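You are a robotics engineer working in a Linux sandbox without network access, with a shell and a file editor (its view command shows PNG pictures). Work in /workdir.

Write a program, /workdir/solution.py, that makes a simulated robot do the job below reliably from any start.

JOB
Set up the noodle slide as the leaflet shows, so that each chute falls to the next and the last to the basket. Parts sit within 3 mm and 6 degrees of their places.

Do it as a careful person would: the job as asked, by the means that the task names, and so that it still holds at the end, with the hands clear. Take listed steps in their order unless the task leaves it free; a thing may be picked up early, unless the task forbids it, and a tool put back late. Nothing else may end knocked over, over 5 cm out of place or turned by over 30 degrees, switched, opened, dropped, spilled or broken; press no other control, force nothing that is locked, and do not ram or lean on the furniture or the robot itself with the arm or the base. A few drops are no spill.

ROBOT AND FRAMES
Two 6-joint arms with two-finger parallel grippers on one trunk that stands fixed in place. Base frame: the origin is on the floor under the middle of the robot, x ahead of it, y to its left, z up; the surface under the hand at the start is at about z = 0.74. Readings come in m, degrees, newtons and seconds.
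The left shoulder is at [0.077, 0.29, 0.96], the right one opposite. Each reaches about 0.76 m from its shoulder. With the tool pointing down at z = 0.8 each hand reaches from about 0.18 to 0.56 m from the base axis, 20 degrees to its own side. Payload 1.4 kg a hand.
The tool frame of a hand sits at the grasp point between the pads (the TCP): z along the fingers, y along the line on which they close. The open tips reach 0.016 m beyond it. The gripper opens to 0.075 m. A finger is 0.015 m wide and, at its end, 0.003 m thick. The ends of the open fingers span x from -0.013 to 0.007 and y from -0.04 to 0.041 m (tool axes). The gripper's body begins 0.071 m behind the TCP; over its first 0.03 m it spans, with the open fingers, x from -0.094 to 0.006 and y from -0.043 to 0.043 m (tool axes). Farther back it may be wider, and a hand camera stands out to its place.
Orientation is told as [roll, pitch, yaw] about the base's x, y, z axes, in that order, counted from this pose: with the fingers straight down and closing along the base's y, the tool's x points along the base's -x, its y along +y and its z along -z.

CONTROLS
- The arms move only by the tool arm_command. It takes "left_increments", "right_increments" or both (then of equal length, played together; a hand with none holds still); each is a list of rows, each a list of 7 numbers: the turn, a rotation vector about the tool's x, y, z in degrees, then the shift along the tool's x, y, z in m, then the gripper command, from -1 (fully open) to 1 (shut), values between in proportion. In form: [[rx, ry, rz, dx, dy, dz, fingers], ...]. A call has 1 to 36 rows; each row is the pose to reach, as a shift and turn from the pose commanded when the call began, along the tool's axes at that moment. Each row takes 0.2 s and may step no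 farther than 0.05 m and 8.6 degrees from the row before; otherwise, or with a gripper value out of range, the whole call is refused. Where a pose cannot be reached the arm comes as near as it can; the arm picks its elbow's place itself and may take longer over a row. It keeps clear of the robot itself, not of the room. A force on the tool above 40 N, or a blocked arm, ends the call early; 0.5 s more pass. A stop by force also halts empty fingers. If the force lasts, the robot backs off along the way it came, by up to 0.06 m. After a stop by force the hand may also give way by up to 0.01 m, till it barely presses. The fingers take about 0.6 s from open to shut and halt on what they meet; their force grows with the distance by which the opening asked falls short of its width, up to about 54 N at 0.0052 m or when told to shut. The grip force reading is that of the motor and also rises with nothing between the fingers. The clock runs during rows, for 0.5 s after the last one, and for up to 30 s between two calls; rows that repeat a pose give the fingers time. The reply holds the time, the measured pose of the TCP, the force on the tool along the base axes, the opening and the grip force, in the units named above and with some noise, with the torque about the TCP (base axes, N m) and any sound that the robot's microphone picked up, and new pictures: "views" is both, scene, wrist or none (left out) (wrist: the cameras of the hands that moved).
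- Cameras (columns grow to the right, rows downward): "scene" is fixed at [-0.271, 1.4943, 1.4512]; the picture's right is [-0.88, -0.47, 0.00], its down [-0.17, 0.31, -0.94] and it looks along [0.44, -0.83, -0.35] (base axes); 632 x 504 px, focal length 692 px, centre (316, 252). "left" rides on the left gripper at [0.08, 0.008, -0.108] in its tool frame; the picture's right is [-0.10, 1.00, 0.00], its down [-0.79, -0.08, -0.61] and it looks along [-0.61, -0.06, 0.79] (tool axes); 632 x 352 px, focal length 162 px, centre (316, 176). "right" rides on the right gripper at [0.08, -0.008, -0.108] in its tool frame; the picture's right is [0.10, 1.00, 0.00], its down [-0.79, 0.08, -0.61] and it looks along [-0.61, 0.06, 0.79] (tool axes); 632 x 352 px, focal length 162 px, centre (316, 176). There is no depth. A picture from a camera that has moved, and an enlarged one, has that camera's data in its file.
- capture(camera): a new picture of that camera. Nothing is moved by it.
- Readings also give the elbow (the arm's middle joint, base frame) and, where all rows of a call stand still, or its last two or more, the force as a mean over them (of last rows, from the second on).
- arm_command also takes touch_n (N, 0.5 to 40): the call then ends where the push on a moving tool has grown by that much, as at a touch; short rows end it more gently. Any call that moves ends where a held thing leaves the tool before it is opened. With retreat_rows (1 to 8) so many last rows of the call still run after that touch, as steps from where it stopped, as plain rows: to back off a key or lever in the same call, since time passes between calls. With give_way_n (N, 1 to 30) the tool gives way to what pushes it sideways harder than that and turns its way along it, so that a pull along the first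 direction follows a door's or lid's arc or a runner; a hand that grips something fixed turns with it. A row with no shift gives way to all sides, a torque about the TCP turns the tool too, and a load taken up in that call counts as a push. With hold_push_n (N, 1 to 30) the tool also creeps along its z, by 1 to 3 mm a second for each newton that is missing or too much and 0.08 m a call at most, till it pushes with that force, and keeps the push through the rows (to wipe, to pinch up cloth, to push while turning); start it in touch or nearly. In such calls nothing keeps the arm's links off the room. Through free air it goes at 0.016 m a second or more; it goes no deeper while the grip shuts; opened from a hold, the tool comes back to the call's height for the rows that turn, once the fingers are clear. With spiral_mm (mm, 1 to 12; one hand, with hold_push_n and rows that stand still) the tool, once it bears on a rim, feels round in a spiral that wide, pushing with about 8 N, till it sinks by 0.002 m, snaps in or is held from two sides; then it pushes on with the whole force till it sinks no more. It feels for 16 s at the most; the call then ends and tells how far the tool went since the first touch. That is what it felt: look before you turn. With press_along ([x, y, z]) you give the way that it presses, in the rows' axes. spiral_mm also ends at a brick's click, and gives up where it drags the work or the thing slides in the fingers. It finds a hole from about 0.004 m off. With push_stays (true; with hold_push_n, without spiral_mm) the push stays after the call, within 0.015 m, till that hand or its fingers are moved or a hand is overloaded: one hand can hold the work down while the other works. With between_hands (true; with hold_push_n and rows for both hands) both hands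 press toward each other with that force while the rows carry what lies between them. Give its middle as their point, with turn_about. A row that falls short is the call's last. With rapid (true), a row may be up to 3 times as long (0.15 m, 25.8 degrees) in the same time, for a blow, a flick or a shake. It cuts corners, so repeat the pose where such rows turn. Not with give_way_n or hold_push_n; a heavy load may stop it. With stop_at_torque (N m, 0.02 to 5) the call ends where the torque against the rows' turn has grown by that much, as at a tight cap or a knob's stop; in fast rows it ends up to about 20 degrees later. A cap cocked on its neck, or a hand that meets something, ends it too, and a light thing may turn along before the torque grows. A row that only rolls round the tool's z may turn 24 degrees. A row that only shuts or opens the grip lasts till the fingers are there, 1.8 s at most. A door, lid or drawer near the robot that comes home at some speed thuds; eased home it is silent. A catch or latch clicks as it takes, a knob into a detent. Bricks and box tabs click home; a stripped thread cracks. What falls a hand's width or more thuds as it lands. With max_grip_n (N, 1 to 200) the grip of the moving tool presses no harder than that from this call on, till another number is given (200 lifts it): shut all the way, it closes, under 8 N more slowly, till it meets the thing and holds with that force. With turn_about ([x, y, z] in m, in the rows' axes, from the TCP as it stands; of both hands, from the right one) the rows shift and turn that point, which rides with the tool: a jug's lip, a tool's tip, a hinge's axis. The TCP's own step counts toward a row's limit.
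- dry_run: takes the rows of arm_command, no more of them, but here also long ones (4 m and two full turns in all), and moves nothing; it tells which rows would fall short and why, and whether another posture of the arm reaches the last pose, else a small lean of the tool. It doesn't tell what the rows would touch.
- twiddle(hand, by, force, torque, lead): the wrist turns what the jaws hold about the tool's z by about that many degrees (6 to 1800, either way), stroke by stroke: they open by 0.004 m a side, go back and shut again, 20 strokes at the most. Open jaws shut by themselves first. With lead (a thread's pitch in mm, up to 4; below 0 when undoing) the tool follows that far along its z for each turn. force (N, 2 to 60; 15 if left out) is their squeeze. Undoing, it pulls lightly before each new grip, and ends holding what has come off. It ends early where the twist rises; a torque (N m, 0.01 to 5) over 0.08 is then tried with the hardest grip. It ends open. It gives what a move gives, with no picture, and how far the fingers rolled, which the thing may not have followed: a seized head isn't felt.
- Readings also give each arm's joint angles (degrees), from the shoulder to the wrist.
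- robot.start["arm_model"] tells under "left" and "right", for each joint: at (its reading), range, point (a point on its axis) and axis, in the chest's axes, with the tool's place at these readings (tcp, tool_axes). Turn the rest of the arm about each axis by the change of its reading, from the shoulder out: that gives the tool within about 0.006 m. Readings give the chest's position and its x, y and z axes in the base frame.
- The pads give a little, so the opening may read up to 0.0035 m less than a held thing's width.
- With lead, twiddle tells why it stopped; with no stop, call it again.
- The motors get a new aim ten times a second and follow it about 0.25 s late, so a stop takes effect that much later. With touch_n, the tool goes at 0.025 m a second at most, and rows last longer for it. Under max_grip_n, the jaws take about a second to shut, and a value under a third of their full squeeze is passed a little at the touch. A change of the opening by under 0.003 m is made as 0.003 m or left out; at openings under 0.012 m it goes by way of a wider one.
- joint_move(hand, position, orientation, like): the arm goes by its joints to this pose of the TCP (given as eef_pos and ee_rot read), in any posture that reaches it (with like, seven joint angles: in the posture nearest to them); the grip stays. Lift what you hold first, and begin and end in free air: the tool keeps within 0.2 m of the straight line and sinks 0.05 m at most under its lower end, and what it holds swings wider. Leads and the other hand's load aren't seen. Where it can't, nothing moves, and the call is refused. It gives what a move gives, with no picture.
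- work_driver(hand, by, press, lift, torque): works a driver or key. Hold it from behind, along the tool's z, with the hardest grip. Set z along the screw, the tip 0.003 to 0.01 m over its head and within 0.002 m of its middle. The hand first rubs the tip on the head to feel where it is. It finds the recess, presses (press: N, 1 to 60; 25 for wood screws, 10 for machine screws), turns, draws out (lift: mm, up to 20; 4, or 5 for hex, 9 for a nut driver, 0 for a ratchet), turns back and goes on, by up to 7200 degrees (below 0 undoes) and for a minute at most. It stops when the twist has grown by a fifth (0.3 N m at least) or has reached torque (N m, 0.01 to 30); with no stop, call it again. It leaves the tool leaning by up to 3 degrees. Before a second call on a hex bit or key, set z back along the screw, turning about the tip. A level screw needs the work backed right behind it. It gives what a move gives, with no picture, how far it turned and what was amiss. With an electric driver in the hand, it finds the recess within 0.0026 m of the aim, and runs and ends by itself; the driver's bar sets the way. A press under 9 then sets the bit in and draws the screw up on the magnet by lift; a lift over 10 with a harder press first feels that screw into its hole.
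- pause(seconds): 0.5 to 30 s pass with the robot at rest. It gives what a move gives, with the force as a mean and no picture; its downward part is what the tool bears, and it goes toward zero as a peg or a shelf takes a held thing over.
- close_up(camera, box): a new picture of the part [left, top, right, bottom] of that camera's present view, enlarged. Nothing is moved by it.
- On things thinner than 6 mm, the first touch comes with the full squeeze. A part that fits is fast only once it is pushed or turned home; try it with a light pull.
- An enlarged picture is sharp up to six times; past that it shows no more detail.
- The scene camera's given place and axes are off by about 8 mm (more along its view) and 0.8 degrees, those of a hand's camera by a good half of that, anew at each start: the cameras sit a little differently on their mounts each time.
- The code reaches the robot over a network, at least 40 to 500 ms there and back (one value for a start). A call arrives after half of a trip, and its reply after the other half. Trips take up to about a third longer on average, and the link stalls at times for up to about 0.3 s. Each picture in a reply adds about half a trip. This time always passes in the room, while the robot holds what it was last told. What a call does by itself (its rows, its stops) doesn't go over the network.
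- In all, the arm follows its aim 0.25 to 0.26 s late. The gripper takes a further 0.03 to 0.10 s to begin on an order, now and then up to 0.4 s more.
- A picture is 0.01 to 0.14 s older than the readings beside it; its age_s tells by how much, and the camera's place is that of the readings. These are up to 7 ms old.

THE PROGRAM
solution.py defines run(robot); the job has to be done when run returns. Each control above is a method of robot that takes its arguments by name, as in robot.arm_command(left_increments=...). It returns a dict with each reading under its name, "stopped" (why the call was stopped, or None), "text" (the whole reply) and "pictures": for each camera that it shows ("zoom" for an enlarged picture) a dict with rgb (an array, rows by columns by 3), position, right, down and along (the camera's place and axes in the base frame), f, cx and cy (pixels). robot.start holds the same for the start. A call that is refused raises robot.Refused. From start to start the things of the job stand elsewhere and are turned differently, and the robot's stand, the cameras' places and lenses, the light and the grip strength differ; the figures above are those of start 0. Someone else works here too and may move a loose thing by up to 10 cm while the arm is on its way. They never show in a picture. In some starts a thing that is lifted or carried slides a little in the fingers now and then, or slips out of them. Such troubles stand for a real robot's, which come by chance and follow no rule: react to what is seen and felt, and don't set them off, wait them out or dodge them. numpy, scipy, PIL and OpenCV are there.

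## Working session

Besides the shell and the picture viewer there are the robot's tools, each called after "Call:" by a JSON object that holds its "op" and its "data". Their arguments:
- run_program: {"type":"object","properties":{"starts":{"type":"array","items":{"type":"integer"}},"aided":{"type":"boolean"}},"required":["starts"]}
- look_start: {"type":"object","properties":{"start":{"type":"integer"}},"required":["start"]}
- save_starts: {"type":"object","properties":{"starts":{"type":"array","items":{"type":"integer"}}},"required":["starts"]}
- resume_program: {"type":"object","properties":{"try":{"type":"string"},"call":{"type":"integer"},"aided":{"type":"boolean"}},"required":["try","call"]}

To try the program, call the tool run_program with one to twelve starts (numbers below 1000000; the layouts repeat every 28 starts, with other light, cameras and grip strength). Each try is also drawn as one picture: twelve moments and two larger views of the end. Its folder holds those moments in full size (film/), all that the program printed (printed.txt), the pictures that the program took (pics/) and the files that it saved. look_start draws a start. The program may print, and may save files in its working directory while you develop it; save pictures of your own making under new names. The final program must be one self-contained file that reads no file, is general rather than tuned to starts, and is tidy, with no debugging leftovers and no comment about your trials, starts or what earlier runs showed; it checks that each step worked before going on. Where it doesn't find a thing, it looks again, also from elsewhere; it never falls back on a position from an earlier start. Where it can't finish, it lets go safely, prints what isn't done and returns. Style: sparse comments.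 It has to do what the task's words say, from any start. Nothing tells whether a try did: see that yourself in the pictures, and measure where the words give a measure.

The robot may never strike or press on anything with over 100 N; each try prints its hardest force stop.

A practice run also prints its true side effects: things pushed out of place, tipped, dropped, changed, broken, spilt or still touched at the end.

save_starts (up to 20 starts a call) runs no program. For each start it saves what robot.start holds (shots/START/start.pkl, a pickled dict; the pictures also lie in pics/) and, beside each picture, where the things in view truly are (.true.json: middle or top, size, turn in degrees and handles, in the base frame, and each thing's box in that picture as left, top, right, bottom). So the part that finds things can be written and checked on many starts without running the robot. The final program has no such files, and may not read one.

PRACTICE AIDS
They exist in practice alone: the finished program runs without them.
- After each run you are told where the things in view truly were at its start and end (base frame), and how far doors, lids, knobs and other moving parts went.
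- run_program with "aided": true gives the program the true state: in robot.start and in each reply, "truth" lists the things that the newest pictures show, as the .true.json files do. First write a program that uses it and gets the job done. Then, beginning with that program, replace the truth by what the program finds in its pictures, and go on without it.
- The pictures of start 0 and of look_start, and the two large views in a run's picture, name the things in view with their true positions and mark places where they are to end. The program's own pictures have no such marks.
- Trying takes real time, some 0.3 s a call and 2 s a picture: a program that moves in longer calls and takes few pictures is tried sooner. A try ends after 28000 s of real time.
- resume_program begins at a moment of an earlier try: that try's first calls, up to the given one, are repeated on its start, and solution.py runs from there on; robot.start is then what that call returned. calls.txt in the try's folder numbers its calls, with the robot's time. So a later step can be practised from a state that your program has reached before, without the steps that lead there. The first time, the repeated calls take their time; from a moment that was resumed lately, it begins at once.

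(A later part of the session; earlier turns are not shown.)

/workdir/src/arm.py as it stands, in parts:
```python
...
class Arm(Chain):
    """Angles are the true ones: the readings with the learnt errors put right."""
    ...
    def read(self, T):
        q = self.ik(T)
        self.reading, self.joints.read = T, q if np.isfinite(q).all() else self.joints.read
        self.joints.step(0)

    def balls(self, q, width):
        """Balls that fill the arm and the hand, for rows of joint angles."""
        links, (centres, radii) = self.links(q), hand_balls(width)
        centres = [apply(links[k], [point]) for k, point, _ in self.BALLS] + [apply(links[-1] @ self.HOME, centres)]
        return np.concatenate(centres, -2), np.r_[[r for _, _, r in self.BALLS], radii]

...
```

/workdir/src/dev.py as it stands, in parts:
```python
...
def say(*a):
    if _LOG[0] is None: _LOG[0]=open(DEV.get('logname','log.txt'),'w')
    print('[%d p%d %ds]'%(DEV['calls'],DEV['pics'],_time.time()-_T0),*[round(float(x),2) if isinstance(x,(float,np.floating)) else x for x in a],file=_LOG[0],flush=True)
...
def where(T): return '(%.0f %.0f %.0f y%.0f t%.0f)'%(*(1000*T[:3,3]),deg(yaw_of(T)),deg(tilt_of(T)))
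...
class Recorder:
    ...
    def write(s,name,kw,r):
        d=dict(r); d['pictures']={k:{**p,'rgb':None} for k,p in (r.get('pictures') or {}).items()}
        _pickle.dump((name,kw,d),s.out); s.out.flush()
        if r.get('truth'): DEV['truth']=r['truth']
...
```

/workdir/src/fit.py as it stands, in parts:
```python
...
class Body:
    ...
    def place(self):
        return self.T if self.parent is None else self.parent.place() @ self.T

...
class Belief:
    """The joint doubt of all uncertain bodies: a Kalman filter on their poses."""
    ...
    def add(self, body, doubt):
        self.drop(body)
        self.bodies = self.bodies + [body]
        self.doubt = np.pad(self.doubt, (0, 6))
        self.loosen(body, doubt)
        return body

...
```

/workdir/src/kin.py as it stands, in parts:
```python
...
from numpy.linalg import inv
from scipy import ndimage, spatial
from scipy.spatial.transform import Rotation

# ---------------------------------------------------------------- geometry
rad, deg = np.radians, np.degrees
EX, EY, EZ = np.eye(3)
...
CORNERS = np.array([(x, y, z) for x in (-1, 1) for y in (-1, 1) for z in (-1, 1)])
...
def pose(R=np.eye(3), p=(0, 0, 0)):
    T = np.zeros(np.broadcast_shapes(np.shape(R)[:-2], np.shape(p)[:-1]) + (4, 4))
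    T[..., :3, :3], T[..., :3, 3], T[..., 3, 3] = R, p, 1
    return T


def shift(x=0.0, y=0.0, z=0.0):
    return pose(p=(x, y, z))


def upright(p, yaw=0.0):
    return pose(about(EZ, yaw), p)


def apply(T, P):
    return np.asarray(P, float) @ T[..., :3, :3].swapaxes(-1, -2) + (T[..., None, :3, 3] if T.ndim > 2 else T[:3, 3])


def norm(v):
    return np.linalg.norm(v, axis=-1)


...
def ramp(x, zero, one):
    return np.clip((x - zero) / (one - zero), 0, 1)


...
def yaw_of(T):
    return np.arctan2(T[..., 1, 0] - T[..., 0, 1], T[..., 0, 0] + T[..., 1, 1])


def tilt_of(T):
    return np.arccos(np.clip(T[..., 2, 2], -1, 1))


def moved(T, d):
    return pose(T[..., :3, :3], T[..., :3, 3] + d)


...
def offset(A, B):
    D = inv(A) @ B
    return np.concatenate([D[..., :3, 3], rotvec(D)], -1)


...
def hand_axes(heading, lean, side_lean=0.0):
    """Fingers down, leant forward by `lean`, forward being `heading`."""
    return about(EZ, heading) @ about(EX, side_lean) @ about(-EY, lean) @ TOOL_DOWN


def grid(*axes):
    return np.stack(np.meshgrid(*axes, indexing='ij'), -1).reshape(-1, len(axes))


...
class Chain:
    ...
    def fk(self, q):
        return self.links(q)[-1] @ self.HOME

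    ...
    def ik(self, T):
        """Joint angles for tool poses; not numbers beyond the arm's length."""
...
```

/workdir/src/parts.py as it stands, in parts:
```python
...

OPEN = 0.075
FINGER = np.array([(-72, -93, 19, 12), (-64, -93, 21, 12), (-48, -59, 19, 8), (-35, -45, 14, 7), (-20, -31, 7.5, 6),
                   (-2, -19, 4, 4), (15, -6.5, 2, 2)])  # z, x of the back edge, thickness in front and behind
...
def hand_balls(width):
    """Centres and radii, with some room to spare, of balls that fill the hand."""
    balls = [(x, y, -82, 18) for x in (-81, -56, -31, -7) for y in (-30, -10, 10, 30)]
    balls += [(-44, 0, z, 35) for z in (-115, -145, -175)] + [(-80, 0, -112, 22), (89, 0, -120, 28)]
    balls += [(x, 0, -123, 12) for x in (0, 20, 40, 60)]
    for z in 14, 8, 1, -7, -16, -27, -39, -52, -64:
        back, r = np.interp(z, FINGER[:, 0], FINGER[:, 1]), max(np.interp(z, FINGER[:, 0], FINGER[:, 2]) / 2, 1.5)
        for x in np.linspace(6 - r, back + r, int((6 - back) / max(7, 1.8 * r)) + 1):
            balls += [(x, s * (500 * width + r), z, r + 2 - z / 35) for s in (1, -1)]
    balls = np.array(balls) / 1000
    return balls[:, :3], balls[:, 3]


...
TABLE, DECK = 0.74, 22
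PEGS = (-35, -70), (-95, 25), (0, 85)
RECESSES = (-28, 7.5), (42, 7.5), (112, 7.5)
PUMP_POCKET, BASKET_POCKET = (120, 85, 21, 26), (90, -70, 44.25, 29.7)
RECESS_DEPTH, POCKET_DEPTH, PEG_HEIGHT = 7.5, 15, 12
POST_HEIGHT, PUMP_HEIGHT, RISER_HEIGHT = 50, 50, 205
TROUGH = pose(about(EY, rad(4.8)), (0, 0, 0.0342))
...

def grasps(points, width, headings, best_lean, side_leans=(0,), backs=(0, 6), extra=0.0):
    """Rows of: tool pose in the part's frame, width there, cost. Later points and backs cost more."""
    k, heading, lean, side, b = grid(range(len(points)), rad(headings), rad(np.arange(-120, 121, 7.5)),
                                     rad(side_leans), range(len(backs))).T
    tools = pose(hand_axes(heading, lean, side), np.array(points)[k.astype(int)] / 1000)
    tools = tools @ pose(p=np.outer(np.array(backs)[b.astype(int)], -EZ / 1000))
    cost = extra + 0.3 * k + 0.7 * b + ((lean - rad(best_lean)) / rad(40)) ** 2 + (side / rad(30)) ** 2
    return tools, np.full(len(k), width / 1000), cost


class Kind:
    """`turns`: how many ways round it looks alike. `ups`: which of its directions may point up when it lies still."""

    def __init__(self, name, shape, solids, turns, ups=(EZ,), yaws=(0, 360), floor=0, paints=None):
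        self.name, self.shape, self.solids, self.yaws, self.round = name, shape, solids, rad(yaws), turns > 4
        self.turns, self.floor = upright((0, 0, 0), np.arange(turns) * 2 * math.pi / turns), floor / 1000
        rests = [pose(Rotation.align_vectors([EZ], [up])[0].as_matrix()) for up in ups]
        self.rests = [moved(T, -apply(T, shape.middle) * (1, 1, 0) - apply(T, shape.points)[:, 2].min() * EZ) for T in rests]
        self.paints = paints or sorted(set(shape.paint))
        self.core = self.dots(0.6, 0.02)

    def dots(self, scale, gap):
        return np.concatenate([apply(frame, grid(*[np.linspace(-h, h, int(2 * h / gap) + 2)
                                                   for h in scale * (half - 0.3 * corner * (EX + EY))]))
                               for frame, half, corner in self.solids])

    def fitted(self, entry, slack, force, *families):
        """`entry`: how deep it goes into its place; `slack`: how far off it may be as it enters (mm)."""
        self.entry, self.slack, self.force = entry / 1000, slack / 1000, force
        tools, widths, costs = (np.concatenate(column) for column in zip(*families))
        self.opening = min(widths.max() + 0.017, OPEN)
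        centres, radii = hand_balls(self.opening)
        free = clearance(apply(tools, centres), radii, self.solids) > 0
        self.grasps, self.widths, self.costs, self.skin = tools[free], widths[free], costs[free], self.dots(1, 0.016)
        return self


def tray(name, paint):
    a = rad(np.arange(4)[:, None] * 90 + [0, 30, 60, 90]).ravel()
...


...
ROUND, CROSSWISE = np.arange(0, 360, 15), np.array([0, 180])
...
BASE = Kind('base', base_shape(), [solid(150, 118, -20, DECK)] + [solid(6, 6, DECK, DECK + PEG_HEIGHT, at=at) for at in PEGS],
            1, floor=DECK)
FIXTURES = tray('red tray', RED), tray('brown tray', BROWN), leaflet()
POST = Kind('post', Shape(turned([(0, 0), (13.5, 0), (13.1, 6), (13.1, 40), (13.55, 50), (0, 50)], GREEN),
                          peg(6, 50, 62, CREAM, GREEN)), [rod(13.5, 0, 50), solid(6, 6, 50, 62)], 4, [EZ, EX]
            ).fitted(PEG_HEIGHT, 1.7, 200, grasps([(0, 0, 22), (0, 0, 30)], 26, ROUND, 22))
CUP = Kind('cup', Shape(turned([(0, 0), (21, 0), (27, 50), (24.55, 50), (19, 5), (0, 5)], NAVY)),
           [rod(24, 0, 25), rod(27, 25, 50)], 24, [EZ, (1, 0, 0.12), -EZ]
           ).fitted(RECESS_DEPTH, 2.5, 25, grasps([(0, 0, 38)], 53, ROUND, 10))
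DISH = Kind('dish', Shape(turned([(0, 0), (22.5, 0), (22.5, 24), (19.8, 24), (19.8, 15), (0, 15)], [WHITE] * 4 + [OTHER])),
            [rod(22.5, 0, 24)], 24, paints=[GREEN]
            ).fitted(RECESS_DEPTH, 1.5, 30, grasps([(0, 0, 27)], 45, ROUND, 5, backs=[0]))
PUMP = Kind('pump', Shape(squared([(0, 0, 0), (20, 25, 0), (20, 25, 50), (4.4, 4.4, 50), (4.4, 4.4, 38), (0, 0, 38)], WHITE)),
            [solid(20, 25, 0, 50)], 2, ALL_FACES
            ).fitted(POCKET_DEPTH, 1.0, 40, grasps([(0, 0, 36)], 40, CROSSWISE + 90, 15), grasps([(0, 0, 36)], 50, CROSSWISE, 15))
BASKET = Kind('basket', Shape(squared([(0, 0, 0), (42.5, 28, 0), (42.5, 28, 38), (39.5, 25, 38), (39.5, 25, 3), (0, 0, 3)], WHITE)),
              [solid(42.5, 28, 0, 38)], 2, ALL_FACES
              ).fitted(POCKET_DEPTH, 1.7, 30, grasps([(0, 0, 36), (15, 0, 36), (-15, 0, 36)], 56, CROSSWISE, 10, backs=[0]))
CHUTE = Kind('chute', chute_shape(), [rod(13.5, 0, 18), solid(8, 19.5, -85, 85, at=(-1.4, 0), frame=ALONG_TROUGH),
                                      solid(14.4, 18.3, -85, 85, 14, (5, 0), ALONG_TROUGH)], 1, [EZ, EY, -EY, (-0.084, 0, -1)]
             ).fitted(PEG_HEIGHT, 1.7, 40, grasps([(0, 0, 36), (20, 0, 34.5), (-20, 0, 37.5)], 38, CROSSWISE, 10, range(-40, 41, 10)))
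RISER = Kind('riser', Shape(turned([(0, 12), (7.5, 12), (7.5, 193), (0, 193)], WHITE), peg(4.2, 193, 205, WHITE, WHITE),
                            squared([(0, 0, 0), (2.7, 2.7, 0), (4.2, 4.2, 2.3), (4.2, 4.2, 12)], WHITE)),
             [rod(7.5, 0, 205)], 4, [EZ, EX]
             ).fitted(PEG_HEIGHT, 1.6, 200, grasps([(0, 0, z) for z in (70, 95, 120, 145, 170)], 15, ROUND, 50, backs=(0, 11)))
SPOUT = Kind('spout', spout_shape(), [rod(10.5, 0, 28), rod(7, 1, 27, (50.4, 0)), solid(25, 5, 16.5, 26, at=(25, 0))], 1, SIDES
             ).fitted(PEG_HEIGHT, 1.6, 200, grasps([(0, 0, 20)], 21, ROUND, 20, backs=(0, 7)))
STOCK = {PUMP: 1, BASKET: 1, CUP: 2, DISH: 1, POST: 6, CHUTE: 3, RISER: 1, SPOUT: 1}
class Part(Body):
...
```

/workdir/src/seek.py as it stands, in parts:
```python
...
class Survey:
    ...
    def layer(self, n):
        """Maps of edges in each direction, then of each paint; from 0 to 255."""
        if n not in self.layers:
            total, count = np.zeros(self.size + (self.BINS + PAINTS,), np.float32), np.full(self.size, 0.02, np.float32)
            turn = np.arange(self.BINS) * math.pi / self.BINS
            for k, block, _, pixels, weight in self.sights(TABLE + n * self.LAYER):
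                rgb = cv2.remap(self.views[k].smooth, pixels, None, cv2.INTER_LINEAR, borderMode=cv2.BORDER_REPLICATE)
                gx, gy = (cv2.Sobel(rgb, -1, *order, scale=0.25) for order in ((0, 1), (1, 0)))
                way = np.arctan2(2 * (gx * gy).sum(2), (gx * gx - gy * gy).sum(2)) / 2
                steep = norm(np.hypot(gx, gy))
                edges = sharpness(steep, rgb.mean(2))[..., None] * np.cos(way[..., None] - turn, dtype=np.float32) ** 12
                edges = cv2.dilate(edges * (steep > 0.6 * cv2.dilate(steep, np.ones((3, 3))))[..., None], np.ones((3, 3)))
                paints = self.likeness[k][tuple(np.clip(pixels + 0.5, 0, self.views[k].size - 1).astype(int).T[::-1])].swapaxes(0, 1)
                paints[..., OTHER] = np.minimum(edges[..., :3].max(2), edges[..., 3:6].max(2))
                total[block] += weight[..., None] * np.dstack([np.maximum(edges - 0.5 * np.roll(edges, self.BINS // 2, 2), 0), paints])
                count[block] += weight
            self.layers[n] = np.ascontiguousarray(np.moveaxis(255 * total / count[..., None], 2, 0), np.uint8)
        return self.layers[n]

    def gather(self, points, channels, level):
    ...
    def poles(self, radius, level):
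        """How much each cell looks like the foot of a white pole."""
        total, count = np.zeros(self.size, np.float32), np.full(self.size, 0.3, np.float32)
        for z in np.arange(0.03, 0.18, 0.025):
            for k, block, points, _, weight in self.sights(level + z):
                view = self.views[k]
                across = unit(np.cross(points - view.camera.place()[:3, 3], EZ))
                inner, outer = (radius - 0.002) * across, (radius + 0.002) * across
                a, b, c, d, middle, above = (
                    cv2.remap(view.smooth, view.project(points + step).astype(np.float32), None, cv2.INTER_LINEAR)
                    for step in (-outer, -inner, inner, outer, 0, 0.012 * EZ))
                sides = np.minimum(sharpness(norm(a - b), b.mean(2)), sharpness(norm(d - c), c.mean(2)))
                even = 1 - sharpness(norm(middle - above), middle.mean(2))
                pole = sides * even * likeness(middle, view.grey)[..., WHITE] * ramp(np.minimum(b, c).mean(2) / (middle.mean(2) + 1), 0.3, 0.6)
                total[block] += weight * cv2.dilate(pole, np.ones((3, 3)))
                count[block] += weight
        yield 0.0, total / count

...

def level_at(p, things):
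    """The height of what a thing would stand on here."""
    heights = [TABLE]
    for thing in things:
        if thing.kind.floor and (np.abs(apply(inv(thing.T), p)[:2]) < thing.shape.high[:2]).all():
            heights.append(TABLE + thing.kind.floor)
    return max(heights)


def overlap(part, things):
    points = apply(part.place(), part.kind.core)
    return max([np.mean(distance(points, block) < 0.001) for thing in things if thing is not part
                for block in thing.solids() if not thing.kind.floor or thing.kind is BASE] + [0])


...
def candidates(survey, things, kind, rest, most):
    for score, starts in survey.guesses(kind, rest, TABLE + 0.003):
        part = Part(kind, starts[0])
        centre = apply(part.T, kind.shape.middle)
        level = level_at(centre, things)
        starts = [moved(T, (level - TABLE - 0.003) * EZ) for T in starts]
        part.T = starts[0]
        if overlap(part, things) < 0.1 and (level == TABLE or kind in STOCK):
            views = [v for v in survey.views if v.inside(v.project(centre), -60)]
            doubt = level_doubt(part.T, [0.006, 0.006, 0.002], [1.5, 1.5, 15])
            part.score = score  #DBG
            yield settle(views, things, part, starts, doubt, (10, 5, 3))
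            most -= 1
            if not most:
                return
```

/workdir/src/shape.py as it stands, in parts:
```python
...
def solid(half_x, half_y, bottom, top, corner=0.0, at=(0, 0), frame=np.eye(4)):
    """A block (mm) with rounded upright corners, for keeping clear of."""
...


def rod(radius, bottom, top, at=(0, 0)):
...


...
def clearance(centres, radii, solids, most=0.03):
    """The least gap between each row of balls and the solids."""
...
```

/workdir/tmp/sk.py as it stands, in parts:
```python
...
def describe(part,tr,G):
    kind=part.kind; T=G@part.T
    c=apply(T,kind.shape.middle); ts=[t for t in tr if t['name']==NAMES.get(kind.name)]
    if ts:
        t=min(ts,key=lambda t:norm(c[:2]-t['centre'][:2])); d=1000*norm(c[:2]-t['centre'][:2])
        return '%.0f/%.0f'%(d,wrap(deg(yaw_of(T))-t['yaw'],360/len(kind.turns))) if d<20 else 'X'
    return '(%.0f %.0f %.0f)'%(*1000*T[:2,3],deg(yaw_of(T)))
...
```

```bash
cd /workdir/src && python3 - <<'E'
s=open('seek.py').read()
a=s.index("def level_at"); b=s.index("def overlap")
s=s[:a]+'''def level_at(points, things):
    """The height of the highest floor under these points."""
    return TABLE + max([t.kind.floor for t in things
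                        if (np.abs(apply(inv(t.T), points)[..., :2]) < t.shape.high[:2]).all(-1).any()] + [0])


'''+s[b:]
s=s.replace("level = level_at(centre, things)","level = level_at(centre if kind in STOCK else apply(part.T, kind.core), things)")
open('seek.py','w').write(s)
E
cd ../tmp; sed -i "s/if d<20 else 'X'/if d<20 else 'X(%.0f,%.0f)'%(*1000*c[:2],)/" sk.py; python3 sk.py 7 13 10 2 | grep -E 'leaflet|riser'
```

```text
7 leaflet 9.3s 0.12/0.99:(644 -63 2)* 0.10/0.24:(586 91 5) 0.10/0.23:(583 102 4)
7 riser 18.3s 0.75/0.13:X(255,-193) 0.73/0.03:X(262,-13) 0.71/0.05:X(263,-1) 0.63/0.85:2/3*
13 leaflet 8.7s 0.12/0.75:(745 -185 15)*
13 riser 22.4s 0.68/0.89:3/13* 0.48/0.35:X(447,-534) 0.47/0.40:X(432,-530) 0.42/0.36:X(427,-548)
10 leaflet 8.8s 0.12/0.96:(708 -27 1)*
10 riser 18.4s 0.64/0.72:3/12* 0.40/0.24:X(446,-508) 0.40/0.33:X(493,799) 0.38/0.23:X(408,-496)
2 leaflet 8.2s 0.14/0.99:(721 -24 -5)*
2 riser 17.0s 0.73/0.90:0/20* 0.68/0.79:X(513,770)* 0.46/0.34:X(409,-534) 0.44/0.00:X(837,-153)
```

```bash
cd /workdir/src && sed -i 's/np.full(self.size, 0.3, np.float32)/np.full(self.size, 3, np.float32)/' seek.py && cat >> seek.py <<'E'


def find(survey, things, kind, count, enough):
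    """Adds up to `count` things of a kind; it is sought lying in other ways only if need be."""
    found = []
    for rests in kind.rests[:1], kind.rests[1:]:
        if len(found) < count:
            parts = [part for rest in rests for part in candidates(survey, things + found, kind, rest, count - len(found) + 3)]
            for part in sorted(parts, key=lambda part: -part.match):
                if len(found) < count and part.match > enough and part.seen > 30 and overlap(part, found) < 0.1:
                    found.append(part)
            say('find', kind.name, *['%.2f%s%s' % (p.match, where(p.T), '*' * (p in found)) for p in parts if p.match > 0.4])  #DBG
    things += found
E
cat > plan.py <<'E'


# ---------------------------------------------------------------------- planning

BACK, LIFT, MARGIN, HOP = 0.06, 0.025, 0.02, 7.0
FURNITURE = [solid(2000, 2000, 0, 1000 * TABLE), rod(60, 0, 2000), rod(70, 0, 1000, (60, 300)), rod(70, 0, 1000, (60, -300))]


def gaps(arm, q, width, solids, load=None):
    """The room left round the arm, the hand and its load, for rows of joint angles."""
    (centres, radii), n = arm.balls(q, width), len(arm.BALLS)
    groups = [(centres[:, :n], radii[:n]), (centres[:, n:], radii[n:])]
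    if load:
        groups.append((apply(arm.fk(q) @ load.T, load.kind.skin), 0.005))
    return np.min([clearance(c, r, solids) for c, r in groups], 0)


def rate(arm, tools, openings, entry, solids):
    """The cost of working at each tool pose: coming or going along the fingers, and straight up or down."""
    ways = [tools, moved(tools, (entry + LIFT) * EZ), tools @ shift(z=-BACK / 2), tools @ shift(z=-BACK)]
    q, cost = arm.ik(np.stack(ways, 1)), np.full(len(tools), np.inf)
    margin = arm.margin(q).min(1)
    for opening in np.unique(openings):
        k = np.flatnonzero((margin > rad(3)) & (openings == opening))
        if len(k):
            gap = gaps(arm, q[k].reshape(-1, 6), opening, solids).reshape(-1, 4).min(1)
            cost[k] = np.where(gap > 0, 5 * ramp(gap, 0.01, 0) ** 2 + 5 * ramp(margin[k], rad(18), rad(3)) ** 2, np.inf)
    return cost


def grasp_costs(arm, kind, T, solids):
    return rate(arm, T @ kind.grasps, kind.openings, kind.entry, solids) + kind.costs / 2


def by_family(kind, costs):
    """The least cost among grasps that the part's symmetry makes alike."""
    least = np.full(kind.family.max() + 1, np.inf)
    np.minimum.at(least, kind.family, costs)
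    return least


def spots(part, things, rests):
    """Free places, spread over the trays and the table's front, where a part can be set down."""
    kind, others = part.kind, [t for t in things if t is not part]
    solids, out = [block for t in others for block in t.solids()], []
    for rest in rests:
        span = 2 * math.pi / (len(kind.turns) if abs(rest[2, 2]) > 0.99 else 1)
        for yaw in np.arange(0, span - 0.01, rad(45)):
            places = grid(np.arange(0.29, 0.62, 0.02), np.arange(-0.5, 0.51, 0.02), [TABLE])
            places[:, 2] = [level_at(p, others) for p in places]
            poses = upright(places, yaw) @ rest
            skin = apply(poses, kind.skin)
            strip = (places[:, 0] < 0.38) & (np.abs(places[:, 1]) < 0.35) & (skin[..., 0].min(1) > 0.26)
            usable = np.where(places[:, 2] > TABLE, places[:, 2] < TABLE + 0.01, strip)
            room = clearance(skin + 0.001 * EZ, 0, solids)
            skin[..., 2] = TABLE + 0.04
            free = np.where(usable & (room > 0), clearance(skin, 0, solids, 0.06), 0)
            for _ in range(8):
                k = free.argmax()
                if free[k] > 0.015:
                    out.append(poses[k])
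                    free[norm(places - places[k]) < 0.11] = 0
    return out


def plan(arms, things, parts, slot, shunned=()):
    """The first stage of the cheapest way of one of the parts to the slot: part, arm, grasp, and a stop if it needs one."""
    best = np.inf, None
    for rests in 0, 1, None:
        for part in parts:
            kind, solids = part.kind, FURNITURE + [block for t in things if t is not part for block in t.solids()]
            poses = [part.place(), slot] + spots(part, things, kind.rests[:rests] if kind is not RISER else [])
            costs = np.array([[grasp_costs(arm, kind, T, solids) for T in poses] for arm in arms])
            for arm, grasp in shunned:
                costs[arms.index(arm), 0] += 6 * (norm(offset(grasp, part.place() @ kind.grasps) * [30, 30, 30, 3, 3, 3]) < 1)
            least = np.array([[by_family(kind, row) for row in rows] for rows in costs])
            stage = np.array([(least[:, [k]] + least).min((0, 2)) for k in range(len(poses))]) + HOP
            left = csgraph.dijkstra(np.where(np.isfinite(stage), stage, 0), indices=1)
            total = costs[:, :1] + least[..., kind.family] + np.r_[np.inf, left[1:]][:, None]
            a, k, g = np.unravel_index(total.argmin(), total.shape)
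            best = min(best, (total[a, k, g], (part, arms[a], g, poses[k] if k > 1 else None)), key=lambda b: b[0])
            if rests != 0 and best[0] < 3 * HOP:
                break
        if best[0] < (HOP + 3 if rests == 0 else np.inf):
            break
    return best


def route(arm, goal, width, solids):
    """Joint angles to pass through on a clear way to the goal, or None."""
    rng, load, count = np.random.default_rng(0), arm.held, 240
    ends = np.array([arm.q, goal])
    stir = rng.normal(size=(count, 6)) * rad([15, 25, 20, 10, 15, 15]) * rng.uniform(0.1, 1, (count, 1))
    stir[:, 1] = -np.abs(stir[:, 1])
    stir[:, 3] -= (stir[:, 1] + stir[:, 2]) * rng.uniform(0.3, 1, count)
    nodes = np.r_[ends, ends[0] + np.outer(rng.uniform(-0.5, 1.5, count).clip(0, 1), ends[1] - ends[0]) + stir]
    tips, room = arm.fk(ends)[:, :3, 3], gaps(arm, ends, width, solids, load) - 0.002

    def tipped(q):
        return tilt_of(arm.fk(q) @ load.T) if load and load.kind is DISH else np.zeros(len(q))

    def clear(q):
        need = (room + 0.3 * norm(arm.fk(q)[:, None, :3, 3] - tips)).min(1).clip(max=MARGIN)
        return (gaps(arm, q, width, solids, load) >= need) & (tipped(q) < tipped(ends).max() + rad(15))

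    nodes = np.r_[ends, nodes[2:][clear(nodes[2:]) & (arm.margin(nodes[2:]) > rad(6))]]
    places = arm.fk(nodes)[:, :3, 3]
    length = norm(places[:, None] - places) + 0.15 * norm(nodes[:, None] - nodes)
    cost, checked = length + 0.06, set()
    for _ in range(600):
        far, onward = csgraph.dijkstra(cost, indices=1, return_predecessors=True)
        if not np.isfinite(far[0]):
            break
        path = [0]
        while path[-1] != 1:
            path.append(onward[path[-1]])
        for a, b in zip(path, path[1:]):
            if (a, b) not in checked and not clear(np.linspace(nodes[a], nodes[b], int(length[a, b] / 0.012) + 3)).all():
                cost[a, b] = cost[b, a] = 0
                break
            checked.add((a, b))
        else:
            return nodes[path[1:]]
E
python3 - <<'E'
s=open('kin.py').read()
s=s.replace("from scipy import ndimage, spatial\n","from scipy import ndimage, spatial\nfrom scipy.sparse import csgraph\n")
open('kin.py','w').write(s)
s=open('parts.py').read()
a=s.index("        self.opening = min("); b=s.index("        return self\n")
s=s[:a]+"""        free = np.zeros(len(tools), bool)
        for width in np.unique(widths):
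            centres, radii = hand_balls(min(width + SPARE, OPEN))
            free[widths == width] = clearance(apply(tools[widths == width], centres), radii, self.solids) > 0
        self.grasps, self.widths, self.costs, self.skin = tools[free], widths[free], costs[free], self.dots(1, 0.016)
        self.openings = np.minimum(self.widths + SPARE, OPEN)
        alike = spatial.cKDTree(self.grasps.reshape(-1, 16)).query((self.turns[:, None] @ self.grasps).reshape(len(self.turns), -1, 16))
        self.family = np.unique(np.where(alike[0] < 1e-6, alike[1], len(tools)).min(0), return_inverse=True)[1]
"""+s[b:]
s=s.replace("OPEN = 0.075\n","OPEN, SPARE = 0.075, 0.017\n")
s+='''

class Slot:
    """Where a part belongs: on the base, or on the part in an earlier slot."""

    def __init__(self, name, kind, on=None, at=(0, 0), z=0, yaw=0):
        self.name, self.kind, self.on, self.part = name, kind, on, None
        self.T = upright(np.r_[at, z] / 1000, rad(yaw))
        self.home = self.T if on is None else on.home @ self.T


def leaflet_steps():
    pump = Slot('pump', PUMP, None, PUMP_POCKET[:2], DECK - POCKET_DEPTH)
    steps = [pump, Slot('basket', BASKET, None, BASKET_POCKET[:2], DECK - POCKET_DEPTH)]
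    steps += [Slot(kind.name, kind, None, at, DECK - RECESS_DEPTH) for kind, at in zip((CUP, CUP, DISH), RECESSES[1:] + RECESSES[:1])]
    towers = [Slot('post', POST, None, at, DECK) for at in PEGS]
    steps += towers
    for name, yaw in ('lowest chute', 0), ('middle chute', -90), ('highest chute', 180):
        steps.append(Slot(name, CHUTE, towers[0], z=POST_HEIGHT, yaw=yaw))
        towers = [Slot('post', POST, below, z=POST_HEIGHT) for below in towers[1:]]
        steps += towers
    riser = Slot('riser', RISER, pump, z=PUMP_HEIGHT - PEG_HEIGHT)
    return steps + [riser, Slot('spout', SPOUT, riser, z=RISER_HEIGHT - PEG_HEIGHT, yaw=180)]
'''
open('parts.py','w').write(s)
E
cd ../tmp && cat > pl.py <<'E'
from util import *
G=load('kin','shape','colour','fit','parts','arm','seek','plan'); globals().update(G); G['say']=print
import time
NAMES={'post piece':POST,'dipping cup':CUP,'spring onion dish':DISH,'water pump':PUMP,'noodle basket':BASKET,'bamboo chute':CHUTE,'riser pipe':RISER,'noodle slide base':BASE}
class R: pass
def world(s,rng):
    tr={}
    for c in ['scene','left','right']:
        for t in json.load(open(f'/workdir/shots/{s}/pics/000_{c}.true.json'))['things']: tr[(t['name'],tuple(t['centre']))]=t
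    things=[]
    for t in tr.values():
        k=NAMES.get(t['name'])
        if not k: continue
        rest=k.rests[1] if k is CHUTE and t['centre'][2]<0.76 else k.rests[0]
        T=upright((0,0,0),rad(t['yaw']))@rest; T=moved(T,np.array(t['centre'])-apply(T,k.shape.middle))
        if k is BASE: T[2,3]=0.74
        things.append(Part(k,T))
    base=[t for t in things if t.kind is BASE][0]
    ri=[t for t in things if t.kind is RISER]
    if ri:
        ri=ri[0]; tray=Part(FIXTURES[0],upright((*apply(ri.T,(-0.064,-0.076,0))[:2],0.74),yaw_of(ri.T)+np.pi/2)); things.append(tray)
        while True:
            sp=Part(SPOUT,upright(apply(tray.T,(rng.uniform(0,0.1),rng.uniform(-0.08,0.1),0.005)),rng.uniform(0,7)))
            if clearance(apply(sp.T,SPOUT.skin)[None]+0.012*EZ,0,[b for t in things for b in t.solids()])[0]>0.008: break
        things.append(sp)
    far=apply(base.T,CORNERS*(0.15,0.118,0))[:,0].max()
    things.append(Part(FIXTURES[2],upright((far+0.04,base.T[1,3]-0.04,0.74))))
    r=R(); r.start=pickle.load(open(f'/workdir/shots/{s}/start.pkl','rb')); B=Belief()
    return things,base,[Arm(r,sd,B) for sd in ('left','right')]
def lean_of(T): return deg(np.arccos(-T[2,2]))
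if __name__=='__main__':
  for s in map(int,sys.argv[1:]):
    things,base,arms=world(s,np.random.default_rng(s)); out=[]; t0=time.time()
    for slot in leaflet_steps():
        parts=[p for p in things if p.kind is slot.kind and not p.done]; txt=slot.kind.name[:2]+':'
        if not parts: out.append(txt+'-'); continue
        for hop in range(4):
            cost,step=plan(arms,things,parts,base.T@slot.home)
            if step is None: txt+='FAIL'; part=parts[0]; break
            part,arm,g,stop=step; txt+='%s%.0f/%.0f'%(arm.side[0].upper(),cost,lean_of((base.T@slot.home if stop is None else stop)@part.kind.grasps[g]))
            if stop is None: break
            part.T=stop; txt+='>'; parts=[part]
        part.T=base.T@slot.home; part.done=True; out.append(txt)
    print(s,'%.0fs'%(time.time()-t0),*out,flush=True)
E
python3 -c "
from pl import *
for k in STOCK: print(k.name,len(k.grasps),k.family.max()+1,len(k.skin))
"; (python3 pl.py 0 1 2 3 4 5 6 > o1.txt 2>&1 &  python3 pl.py 7 8 9 10 11 12 13 > o2.txt 2>&1; wait); cat o1.txt o2.txt
```

```text
pump 264 132 100
basket 192 96 140
cup 1584 66 96
dish 792 33 27
post 3168 792 53
chute 2001 2001 279
riser 6600 1650 56
spout 570 570 44
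0 25s pu:R1/23 ba:L2/30 cu:R0/15 cu:R0/15 di:L3/45 po:R0/23 po:L0/38 po:R0/38 ch:L0/8 po:R1/45 po:R1/45 ch:L0/18 po:R1/45 ch:L9/39>R2/55 ri:R0/60 sp:R9/15>R1/45
/workdir/tmp/pl.py:30: RuntimeWarning: invalid value encountered in arccos
  def lean_of(T): return deg(np.arccos(-T[2,2]))
1 26s pu:R1/22 ba:L3/30 cu:R0/30 cu:R0/22 di:L3/nan po:L0/22 po:L0/30 po:R0/22 ch:L0/15 po:R1/45 po:R0/30 ch:L7/8>L0/21 po:R1/30 ch:L4/36 ri:R0/60 sp:R9/23>L1/22
2 34s pu:R1/15 ba:L2/0 cu:R0/8 cu:R0/8 di:L3/45 po:R0/30 po:R0/38 po:R0/23 ch:L0/15 po:R0/38 po:R0/23 ch:L8/8>L1/42 po:R1/23 ch:L7/12>R0/25 ri:R0/60 sp:R1/30
3 39s pu:R1/30 ba:L2/30 cu:R0/15 cu:R0/15 di:L3/45 po:R0/23 po:R0/38 po:R0/38 ch:L0/15 po:R1/45 po:R1/45 ch:L0/25 po:R1/45 ch:L9/12>L2/55 ri:R0/60 sp:FAIL
4 29s pu:R3/30 ba:L3/15 cu:R0/15 cu:R1/38 di:L3/45 po:R0/23 po:L0/38 po:R0/38 ch:L0/8 po:R1/45 po:R0/37 ch:L0/23 po:R2/45 ch:L9/31>R2/55 ri:R0/60 sp:R9/15>R1/45
5 30s pu:FAIL ba:L3/15 cu:R0/15 cu:R0/15 di:L3/0 po:R0/23 po:L0/38 po:R0/38 ch:L0/8 po:R1/53 po:R1/45 ch:L0/18 po:R1/45 ch:L1/33 ri:R0/60 sp:R9/23>R1/45
6 31s pu:R1/15 ba:L3/30 cu:R0/8 cu:R0/8 di:L3/45 po:R0/23 po:R0/23 po:R0/23 ch:L0/15 po:R0/30 po:R0/30 ch:L0/30 po:R1/38 ch:L8/8>R1/36 ri:R0/60 sp:R9/15>R1/45
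7 17s pu:R1/15 ba:L2/0 cu:R0/8 cu:R0/8 di:L3/45 po:R0/23 po:R0/23 po:R0/23 ch:R0/31 po:R0/23 po:R0/23 ch:L5/41 po:R1/8 ch:L1/46 ri:R0/60 sp:R9/15>R1/30
8 26s pu:R1/30 ba:L6/38 cu:R0/23 cu:R0/30 di:L3/0 po:R0/23 po:L0/30 po:L0/38 ch:L0/8 po:L1/53 po:R2/53 ch:L0/23 po:R1/53 ch:L9/21>L1/48 ri:R0/60 sp:R11/15>R3/53
9 16s pu:R1/30 ba:L2/30 cu:R0/23 cu:R0/30 di:L3/0 po:R0/23 po:L0/30 po:L1/30 ch:L0/8 po:L1/53 po:R1/53 ch:L0/23 po:R1/53 ch:L1/30 ri:R0/60 sp:R11/23>R4/53
10 36s pu:R1/30 ba:L2/30 cu:R0/23 cu:R0/15 di:L3/45 po:R0/23 po:L0/38 po:L1/45 ch:L0/15 po:R1/53 po:R1/45 ch:L0/31 po:R3/45 ch:L9/8>L2/47 ri:R0/60 sp:FAIL
11 23s pu:R1/23 ba:L2/15 cu:R0/15 cu:R0/15 di:L3/0 po:R0/23 po:R1/45 po:R0/38 ch:L0/8 po:R1/45 po:R0/38 ch:L0/23 po:R1/45 ch:L8/12>L1/48 ri:R0/60 sp:R1/45
12 29s pu:R8/23>R1/30 ba:L2/30 cu:R0/15 cu:R0/15 di:L3/45 po:R0/23 po:R0/38 po:R0/38 ch:L0/15 po:R1/45 po:R1/38 ch:L0/25 po:R1/45 ch:L9/8>R2/41 ri:R0/60 sp:R12/15>R4/45
13 45s pu:R1/23 ba:L2/30 cu:R0/15 cu:R0/8 di:L3/45 po:R0/23 po:R0/38 po:R0/38 ch:L0/15 po:R1/45 po:R1/38 ch:L0/25 po:R1/45 ch:FAIL ri:R0/60 sp:R1/45
```

```bash
cd /workdir/tmp && cat > sp.py <<'E'
from pl import *
for s in range(14):
    things,base,arms=world(s,np.random.default_rng(s)); slot=base.T@leaflet_steps()[-1].home; out=[]
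    for lean in 37.5,45,52.5,60:
        best=[]
        for arm in arms[1:]:
          for back in 0,7:
            h=rad(np.r_[np.arange(-50,51,5),np.arange(130,231,5)]); tools=slot@pose(hand_axes(h,rad(lean)),(0,0,0.02))@shift(z=-back/1000)
            m=np.minimum(arm.margin(arm.ik(tools)),arm.margin(arm.ik(moved(tools,0.03*EZ)))); best.append('%.0f@%.0f'%(deg(m.max()),deg(h[m.argmax()])))
        out.append('%g:'%lean+'/'.join(best))
    print(s,where(slot) if 0 else (slot[:2,3]*1000).round(),*out)
print(np.unique(np.round(deg(np.arctan2(SPOUT.grasps[:,1,1],SPOUT.grasps[:,0,1])))-90))
E
python3 sp.py
```

```text
0 [582. -91.] 37.5:-57@-50/-57@-50 45:30@-50/31@-50 52.5:48@-50/49@-50 60:61@-50/62@-50
1 [350.  74.] 37.5:39@50/38@50 45:52@50/51@50 52.5:65@50/64@50 60:64@45/63@45
2 [ 387. -100.] 37.5:44@25/43@25 45:55@25/54@25 52.5:57@-5/57@-5 60:49@-5/49@-5
3 [ 606. -137.] 37.5:-57@-50/-57@-50 45:17@-50/18@-50 52.5:39@-50/40@-50 60:54@-50/55@-50
4 [576. -97.] 37.5:4@-50/4@-50 45:35@-50/36@-50 52.5:51@-50/52@-50 60:64@-50/65@-50
5 [579. -81.] 37.5:-57@-50/-57@-50 45:29@-50/30@-50 52.5:47@-50/48@-50 60:61@-50/62@-50
6 [ 574. -191.] 37.5:24@-50/24@-50 45:42@-50/41@-50 52.5:56@-50/55@-50 60:58@-50/58@-50
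7 [ 307. -155.] 37.5:40@35/39@35 45:46@15/46@45 52.5:45@0/44@0 60:39@-5/39@0
8 [593. -47.] 37.5:-57@-50/-57@-50 45:9@-50/11@-50 52.5:37@-50/38@-50 60:52@-50/54@-50
9 [595. -47.] 37.5:-57@-50/-57@-50 45:6@-50/8@-50 52.5:36@-50/37@-50 60:52@-50/53@-50
10 [613. -97.] 37.5:-57@-50/-57@-50 45:-0@-50/3@-50 52.5:34@-50/35@-50 60:50@-50/51@-50
11 [583. -93.] 37.5:-57@-50/-57@-50 45:29@-50/30@-50 52.5:47@-50/48@-50 60:60@-50/62@-50
12 [ 609. -143.] 37.5:-57@-50/-57@-50 45:19@-50/19@-50 52.5:40@-50/41@-50 60:55@-50/56@-50
13 [ 590. -134.] 37.5:-57@-50/-57@-50 45:31@-50/31@-50 52.5:48@-50/49@-50 60:61@-50/62@-50
[-225. -210. -195. -180. -165. -150. -135.  -45.  -30.  -15.    0.   15.   30.   45.]
```

```bash
cd /workdir/src && python3 - <<'E'
s=open('parts.py').read()
s=s.replace("[(-80, 0, -112, 22), (89, 0, -120, 28)]","[(-80, 0, -112, 22), (89, 9, -120, 18), (89, -9, -120, 18)]")
s=s.replace("OPEN, SPARE = 0.075, 0.017\n","OPEN = 0.075\n")
a=s.index("def grasps("); b=s.index("class Kind")
s=s[:a]+'''def grasps(points, width, headings, best_lean, side_leans=(0,), backs=(0, 6), spares=(17,), frame=np.eye(4)):
    """Rows of: tool pose in the part's frame, width there, opening to come with, cost. Later choices cost more."""
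    choices = grid(range(len(points)), range(len(backs)), range(len(spares)), headings, np.arange(-120, 121, 7.5), side_leans)
    (k, b, s), (heading, lean, side) = choices[:, :3].astype(int).T, choices[:, 3:].T
    tools = frame @ pose(hand_axes(rad(heading), rad(lean), rad(side)), np.array(points)[k] / 1000)
    tools = tools @ pose(p=np.outer(np.array(backs)[b], -EZ / 1000))
    cost = 0.3 * k + 0.7 * b + 2.5 * s + ((lean - best_lean) / 40) ** 2 + np.minimum((side / 30) ** 2, 3)
    return tools, np.full(len(k), width / 1000), np.minimum((width + np.array(spares)[s]) / 1000, OPEN), cost


'''+s[b:]
a=s.index("        tools, widths, costs = (np"); b=s.index("        alike = spatial")
s=s[:a]+"""        tools, widths, openings, costs = (np.concatenate(column) for column in zip(*families))
        free = np.zeros(len(tools), bool)
        for opening in np.unique(openings):
            centres, radii = hand_balls(opening)
            free[openings == opening] = clearance(apply(tools[openings == opening], centres), radii, self.solids) > 0
        self.grasps, self.widths, self.openings, self.costs = tools[free], widths[free], openings[free], costs[free]
"""+s[b:]
s=s.replace("self.core = self.dots(0.6, 0.02)","self.core, self.skin = self.dots(0.6, 0.02), self.dots(1, 0.016)")
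s=s.replace("26, ROUND, 22))","26, ROUND, 22, spares=(17, 9)))")
s=s.replace("53, ROUND, 10))","53, ROUND, 10, spares=(17, 10)))")
s=s.replace("""grasps([(0, 0, 36)], 40, CROSSWISE + 90, 15), grasps([(0, 0, 36)], 50, CROSSWISE, 15))""","""grasps([(0, 0, 36), (0, 10, 36), (0, -10, 36)], 40, CROSSWISE + 90, 15, spares=(17, 9)),
                     grasps([(0, 0, 36), (8, 0, 36), (-8, 0, 36)], 50, CROSSWISE, 15, spares=(17, 9)))""")
s=s.replace("""range(-40, 41, 10)))""","""range(-40, 41, 10)),
                      grasps([(30, 0, -5), (-30, 0, -5)], 28.5, CROSSWISE, 0, (-90, 90), backs=[-2], frame=TROUGH))""")
s=s.replace("21, ROUND, 20, backs=(0, 7)))","21, ROUND, 20, backs=(0, 7), spares=(17, 9)))")
s=s.replace("""        alike = spatial.cKDTree(self.grasps.reshape(-1, 16)).query((self.turns[:, None] @ self.grasps).reshape(len(self.turns), -1, 16))
        self.family = np.unique(np.where(alike[0] < 1e-6, alike[1], len(tools)).min(0), return_inverse=True)[1]
""","""        keys = np.round((self.turns[:, None] @ self.grasps).reshape(len(self.turns), -1, 16) @ np.sqrt(np.arange(2, 18)), 7)
        self.family = np.unique(keys.min(0), return_inverse=True)[1]
""")
open('parts.py','w').write(s)
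s=open('plan.py').read()
s=s.replace("""    ways = [tools, moved(tools, (entry + LIFT) * EZ),""","""    ways = [tools, moved(tools, 0.006 * EZ), moved(tools, (entry + LIFT) * EZ),""")
s=s.replace("""            gap = gaps(arm, q[k].reshape(-1, 6), opening, solids).reshape(-1, 4).min(1)
            cost[k] = np.where(gap > 0, 5 * ramp(gap, 0.01, 0) ** 2 + 5 * ramp(margin[k], rad(18), rad(3)) ** 2, np.inf)
""","""            gap = gaps(arm, q[k].reshape(-1, 6), opening, solids).reshape(len(k), -1)
            tight = ramp(np.minimum(gap[:, 0] + 0.004, gap[:, 1:].min(1)), 0.01, 0) ** 2 + ramp(margin[k], rad(18), rad(3)) ** 2
            cost[k] = np.where(gap.min(1) > 0, 5 * tight, np.inf)
""")
open('plan.py','w').write(s)
E
cd ../tmp; python3 -c "
from pl import *
for k in STOCK: print(k.name,len(k.grasps),k.family.max()+1,len(k.skin))
"; (python3 pl.py 1 2 3 5 7 > o1.txt 2>&1 &  python3 pl.py 8 10 12 13 > o2.txt 2>&1; wait); cat o1.txt o2.txt
```

```text
pump 1584 396 100
basket 192 96 140
cup 3168 66 96
dish 792 33 27
post 6336 792 53
chute 2067 2063 279
riser 6672 1668 56
spout 994 570 44
1 53s pu:R0/30 ba:L1/37 cu:R0/30 cu:R0/22 di:L1/7 po:L0/37 po:L0/37 po:R0/37 ch:L0/15 po:L0/30 po:R0/30 ch:L7/8>L0/21 po:R0/30 ch:L4/36 ri:R0/60 sp:R8/23>R1/37
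2 57s pu:R0/8 ba:L0/0 cu:R0/8 cu:R0/8 di:L1/23 po:R0/38 po:R0/38 po:R0/38 ch:L0/15 po:R0/38 po:R0/30 ch:L8/8>L1/42 po:R0/23 ch:L7/12>R0/25 ri:R0/60 sp:R1/38
3 71s pu:R0/30 ba:L1/30 cu:R0/15 cu:R0/15 di:L1/23 po:R0/38 po:R0/38 po:R0/38 ch:L0/15 po:L0/45 po:R0/38 ch:L0/25 po:R1/45 ch:L8/12>R1/41 ri:R0/60 sp:FAIL
5 42s pu:R1/38 ba:L1/15 cu:R0/15 cu:R0/15 di:L1/0 po:R0/38 po:L0/38 po:R0/38 ch:L0/8 po:L0/45 po:R0/38 ch:L0/23 po:R0/45 ch:L1/33 ri:R0/60 sp:R8/22>R1/53
7 42s pu:R0/0 ba:L0/0 cu:R0/8 cu:R0/8 di:L1/23 po:R0/38 po:R0/38 po:R0/38 ch:R0/31 po:R0/30 po:R0/30 ch:L5/41 po:R1/8 ch:L1/46 ri:R0/60 sp:R8/23>R1/38
8 52s pu:R0/30 ba:L4/38 cu:R0/23 cu:R0/30 di:L1/0 po:R0/38 po:L0/38 po:L0/38 ch:L0/8 po:L0/38 po:R1/45 ch:L0/23 po:R1/53 ch:L9/21>L1/33 ri:R0/60 sp:R3/53
10 50s pu:R0/30 ba:L0/23 cu:R0/23 cu:R0/15 di:L1/23 po:L0/38 po:R0/45 po:R1/45 ch:L0/15 po:R1/53 po:R0/45 ch:L0/23 po:R1/53 ch:L3/55 ri:R0/60 sp:FAIL
12 55s pu:R7/23>R0/30 ba:L1/30 cu:R0/15 cu:R0/15 di:L1/23 po:R0/38 po:R0/38 po:R0/38 ch:L0/15 po:L0/45 po:R0/38 ch:L0/25 po:R1/53 ch:L8/8>R1/41 ri:R0/60 sp:R10/22>R2/53
13 68s pu:R0/23 ba:L0/23 cu:R0/15 cu:R0/8 di:L1/23 po:R0/38 po:R0/38 po:R0/38 ch:L0/15 po:L0/45 po:R0/45 ch:L0/23 po:R0/45 ch:L22/53>R6/87 ri:R0/60 sp:R1/45
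```

```bash
cd /workdir/src && python3 - <<'E'
s=open('plan.py').read()
s=s.replace("np.minimum(gap[:, 0] + 0.004, gap[:, 1:].min(1))","gap[:, 1:].min(1)")
a=s.index("def grasp_costs"); b=s.index("def by_family")
s=s[:a]+'''def grasp_costs(arm, kind, T, solids, dearest=np.inf):
    costs, k = np.full(len(kind.costs), np.inf), kind.costs < dearest
    costs[k] = rate(arm, T @ kind.grasps[k], kind.openings[k], kind.entry, solids) + kind.costs[k] / 2
    return costs


'''+s[b:]
s=s.replace("for rests in 0, 1, None:","for rests, dearest, content in (0, 1, 1.5), (0, 9, HOP + 1), (1, 3, 3 * HOP), (4, 9, 0):")
s=s.replace("grasp_costs(arm, kind, T, solids) for T","grasp_costs(arm, kind, T, solids, dearest) for T")
s=s.replace("""            if rests != 0 and best[0] < 3 * HOP:
                break
        if best[0] < (HOP + 3 if rests == 0 else np.inf):
            break
""","""            if rests and best[0] < content:
                break
        if best[0] < content:
            break
""")
open('plan.py','w').write(s)
E
cd ../tmp; cat > sp.py <<'E'
from pl import *
for s in 3,10:
    things,base,arms=world(s,np.random.default_rng(s)); slot=base.T@leaflet_steps()[-1].home
    sp=[t for t in things if t.kind is SPOUT][0]; things=[t for t in things if t.kind not in STOCK]+[Part(sl.kind,base.T@sl.home) for sl in leaflet_steps()[:-1]]
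    solids=FURNITURE+[b for t in things for b in t.solids()]
    for T in [sp.T,slot]+spots(sp,things,SPOUT.rests[:1])[::6]:
        c=grasp_costs(arms[1],SPOUT,T,solids); k=np.isfinite(c); l=np.round(deg(np.arccos(-SPOUT.grasps[k,2,2].clip(-1,1))))
        print(s,(T[:3,3]*1000).round(),deg(yaw_of(T)).round(),{a:round(c[k][l==a].min(),1) for a in np.unique(l)})
E
python3 sp.py | sed 's/np.float64//g' | cut -c1-200
```

```text
3 [ 527. -371.  745.] -153.0 {(0.0): (0.2), (7.0): (0.2), (8.0): (0.2), (15.0): (0.2), (22.0): (0.2), (23.0): (0.2), (30.0): (0.1), (37.0): (0.1), (38.0): (0.1), (45.0): (0.2), (52.0): (0.4), (53.0): 
3 [ 606. -137.  978.] 93.0 {(60.0): (0.5), (68.0): (0.7), (75.0): (0.9), (82.0): (1.2), (90.0): (1.5), (98.0): (2.8)}
3 [ 287. -340.  740.] 0.0 {(0.0): (0.2), (8.0): (0.2), (15.0): (0.2), (23.0): (0.2), (30.0): (0.2), (37.0): (3.4), (38.0): (0.4), (45.0): (0.6), (53.0): (6.6)}
3 [ 447. -480.  745.] 0.0 {(0.0): (0.2), (8.0): (0.2), (15.0): (0.2), (22.0): (4.7), (23.0): (0.2), (30.0): (0.1), (37.0): (3.9), (38.0): (0.1), (45.0): (0.2), (53.0): (0.3)}
3 [273. 123. 740.] 45.0 {(0.0): (0.5), (8.0): (0.2), (15.0): (0.2), (23.0): (0.2), (30.0): (0.1), (38.0): (0.1), (45.0): (0.2), (53.0): (0.3)}
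3 [ 290. -123.  740.] 90.0 {(0.0): (0.2), (7.0): (0.2), (8.0): (0.2), (15.0): (0.2), (22.0): (0.8), (23.0): (0.2), (30.0): (0.1), (37.0): (1.2), (38.0): (0.1), (45.0): (0.2), (53.0): (0.3)}
3 [ 307. -357.  740.] 135.0 {(0.0): (0.2), (7.0): (0.2), (8.0): (0.2), (15.0): (0.2), (22.0): (0.2), (23.0): (0.2), (30.0): (0.1), (38.0): (0.1), (45.0): (0.2), (53.0): (0.6)}
3 [387. 323. 740.] 135.0 {}
3 [333. 280. 740.] 180.0 {(45.0): (0.6), (52.0): (0.3)}
3 [307. -83. 740.] -135.0 {(0.0): (0.2), (7.0): (0.2), (8.0): (0.2), (15.0): (0.2), (22.0): (0.2), (23.0): (0.2), (30.0): (0.1), (37.0): (0.1), (38.0): (0.1), (45.0): (0.2), (52.0): (0.4), (53.0): (1.
3 [ 290. -317.  740.] -90.0 {(0.0): (0.2), (7.0): (2.1), (8.0): (0.2), (15.0): (0.2), (22.0): (0.8), (23.0): (0.2), (30.0): (0.1), (37.0): (1.2), (38.0): (0.1), (45.0): (0.2), (53.0): (0.4)}
3 [370. 363. 740.] -90.0 {}
3 [273. 157. 740.] -45.0 {(0.0): (0.2), (7.0): (0.3), (8.0): (0.2), (15.0): (0.2), (23.0): (0.2), (30.0): (0.1), (38.0): (0.1), (45.0): (0.2), (53.0): (0.3)}
10 [ 601. -336.  745.] 29.0 {(7.0): (3.3), (15.0): (1.1), (22.0): (2.5), (23.0): (0.2), (30.0): (0.1), (37.0): (2.6), (38.0): (0.1), (45.0): (0.2), (53.0): (0.3)}
10 [613. -97. 978.] 90.0 {(60.0): (0.5), (68.0): (0.7), (75.0): (0.9), (82.0): (1.2), (90.0): (1.5), (98.0): (2.0)}
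10 [ 287. -340.  740.] 0.0 {(0.0): (0.2), (8.0): (0.2), (15.0): (0.2), (23.0): (0.2), (30.0): (0.2), (37.0): (3.4), (38.0): (0.4), (45.0): (0.6), (53.0): (6.6)}
10 [ 447. -420.  745.] 0.0 {(0.0): (0.2), (8.0): (0.2), (15.0): (0.2), (23.0): (0.2), (30.0): (0.1), (38.0): (0.1), (45.0): (0.2), (53.0): (0.3)}
10 [273. 123. 740.] 45.0 {(0.0): (0.5), (8.0): (0.2), (15.0): (0.2), (23.0): (0.2), (30.0): (0.1), (38.0): (0.1), (45.0): (0.2), (53.0): (0.3)}
10 [ 290. -123.  740.] 90.0 {(0.0): (0.2), (7.0): (0.2), (8.0): (0.2), (15.0): (0.2), (22.0): (0.8), (23.0): (0.2), (30.0): (0.1), (37.0): (1.2), (38.0): (0.1), (45.0): (0.2), (53.0): (0.3)}
10 [ 307. -357.  740.] 135.0 {(0.0): (0.2), (7.0): (0.2), (8.0): (0.2), (15.0): (0.2), (22.0): (0.2), (23.0): (0.2), (30.0): (0.1), (38.0): (0.1), (45.0): (0.2), (53.0): (0.6)}
10 [387. 323. 740.] 135.0 {}
10 [333. 140. 740.] 180.0 {(0.0): (0.3), (8.0): (0.4), (15.0): (0.2), (22.0): (0.2), (23.0): (0.2), (30.0): (0.1), (37.0): (0.1), (38.0): (0.1), (45.0): (0.2), (52.0): (0.3), (53.0): (0.3)}
10 [307. -83. 740.] -135.0 {(0.0): (0.2), (7.0): (0.2), (8.0): (0.2), (15.0): (0.2), (22.0): (0.2), (23.0): (0.2), (30.0): (0.1), (37.0): (0.1), (38.0): (0.1), (45.0): (0.2), (52.0): (0.4), (53.0): (1
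10 [ 290. -317.  740.] -90.0 {(0.0): (0.2), (7.0): (2.1), (8.0): (0.2), (15.0): (0.2), (22.0): (0.8), (23.0): (0.2), (30.0): (0.1), (37.0): (1.2), (38.0): (0.1), (45.0): (0.2), (53.0): (0.4)}
10 [370. 363. 740.] -90.0 {}
10 [273. 157. 740.] -45.0 {(0.0): (0.2), (7.0): (0.3), (8.0): (0.2), (15.0): (0.2), (23.0): (0.2), (30.0): (0.1), (38.0): (0.1), (45.0): (0.2), (53.0): (0.3)}
```

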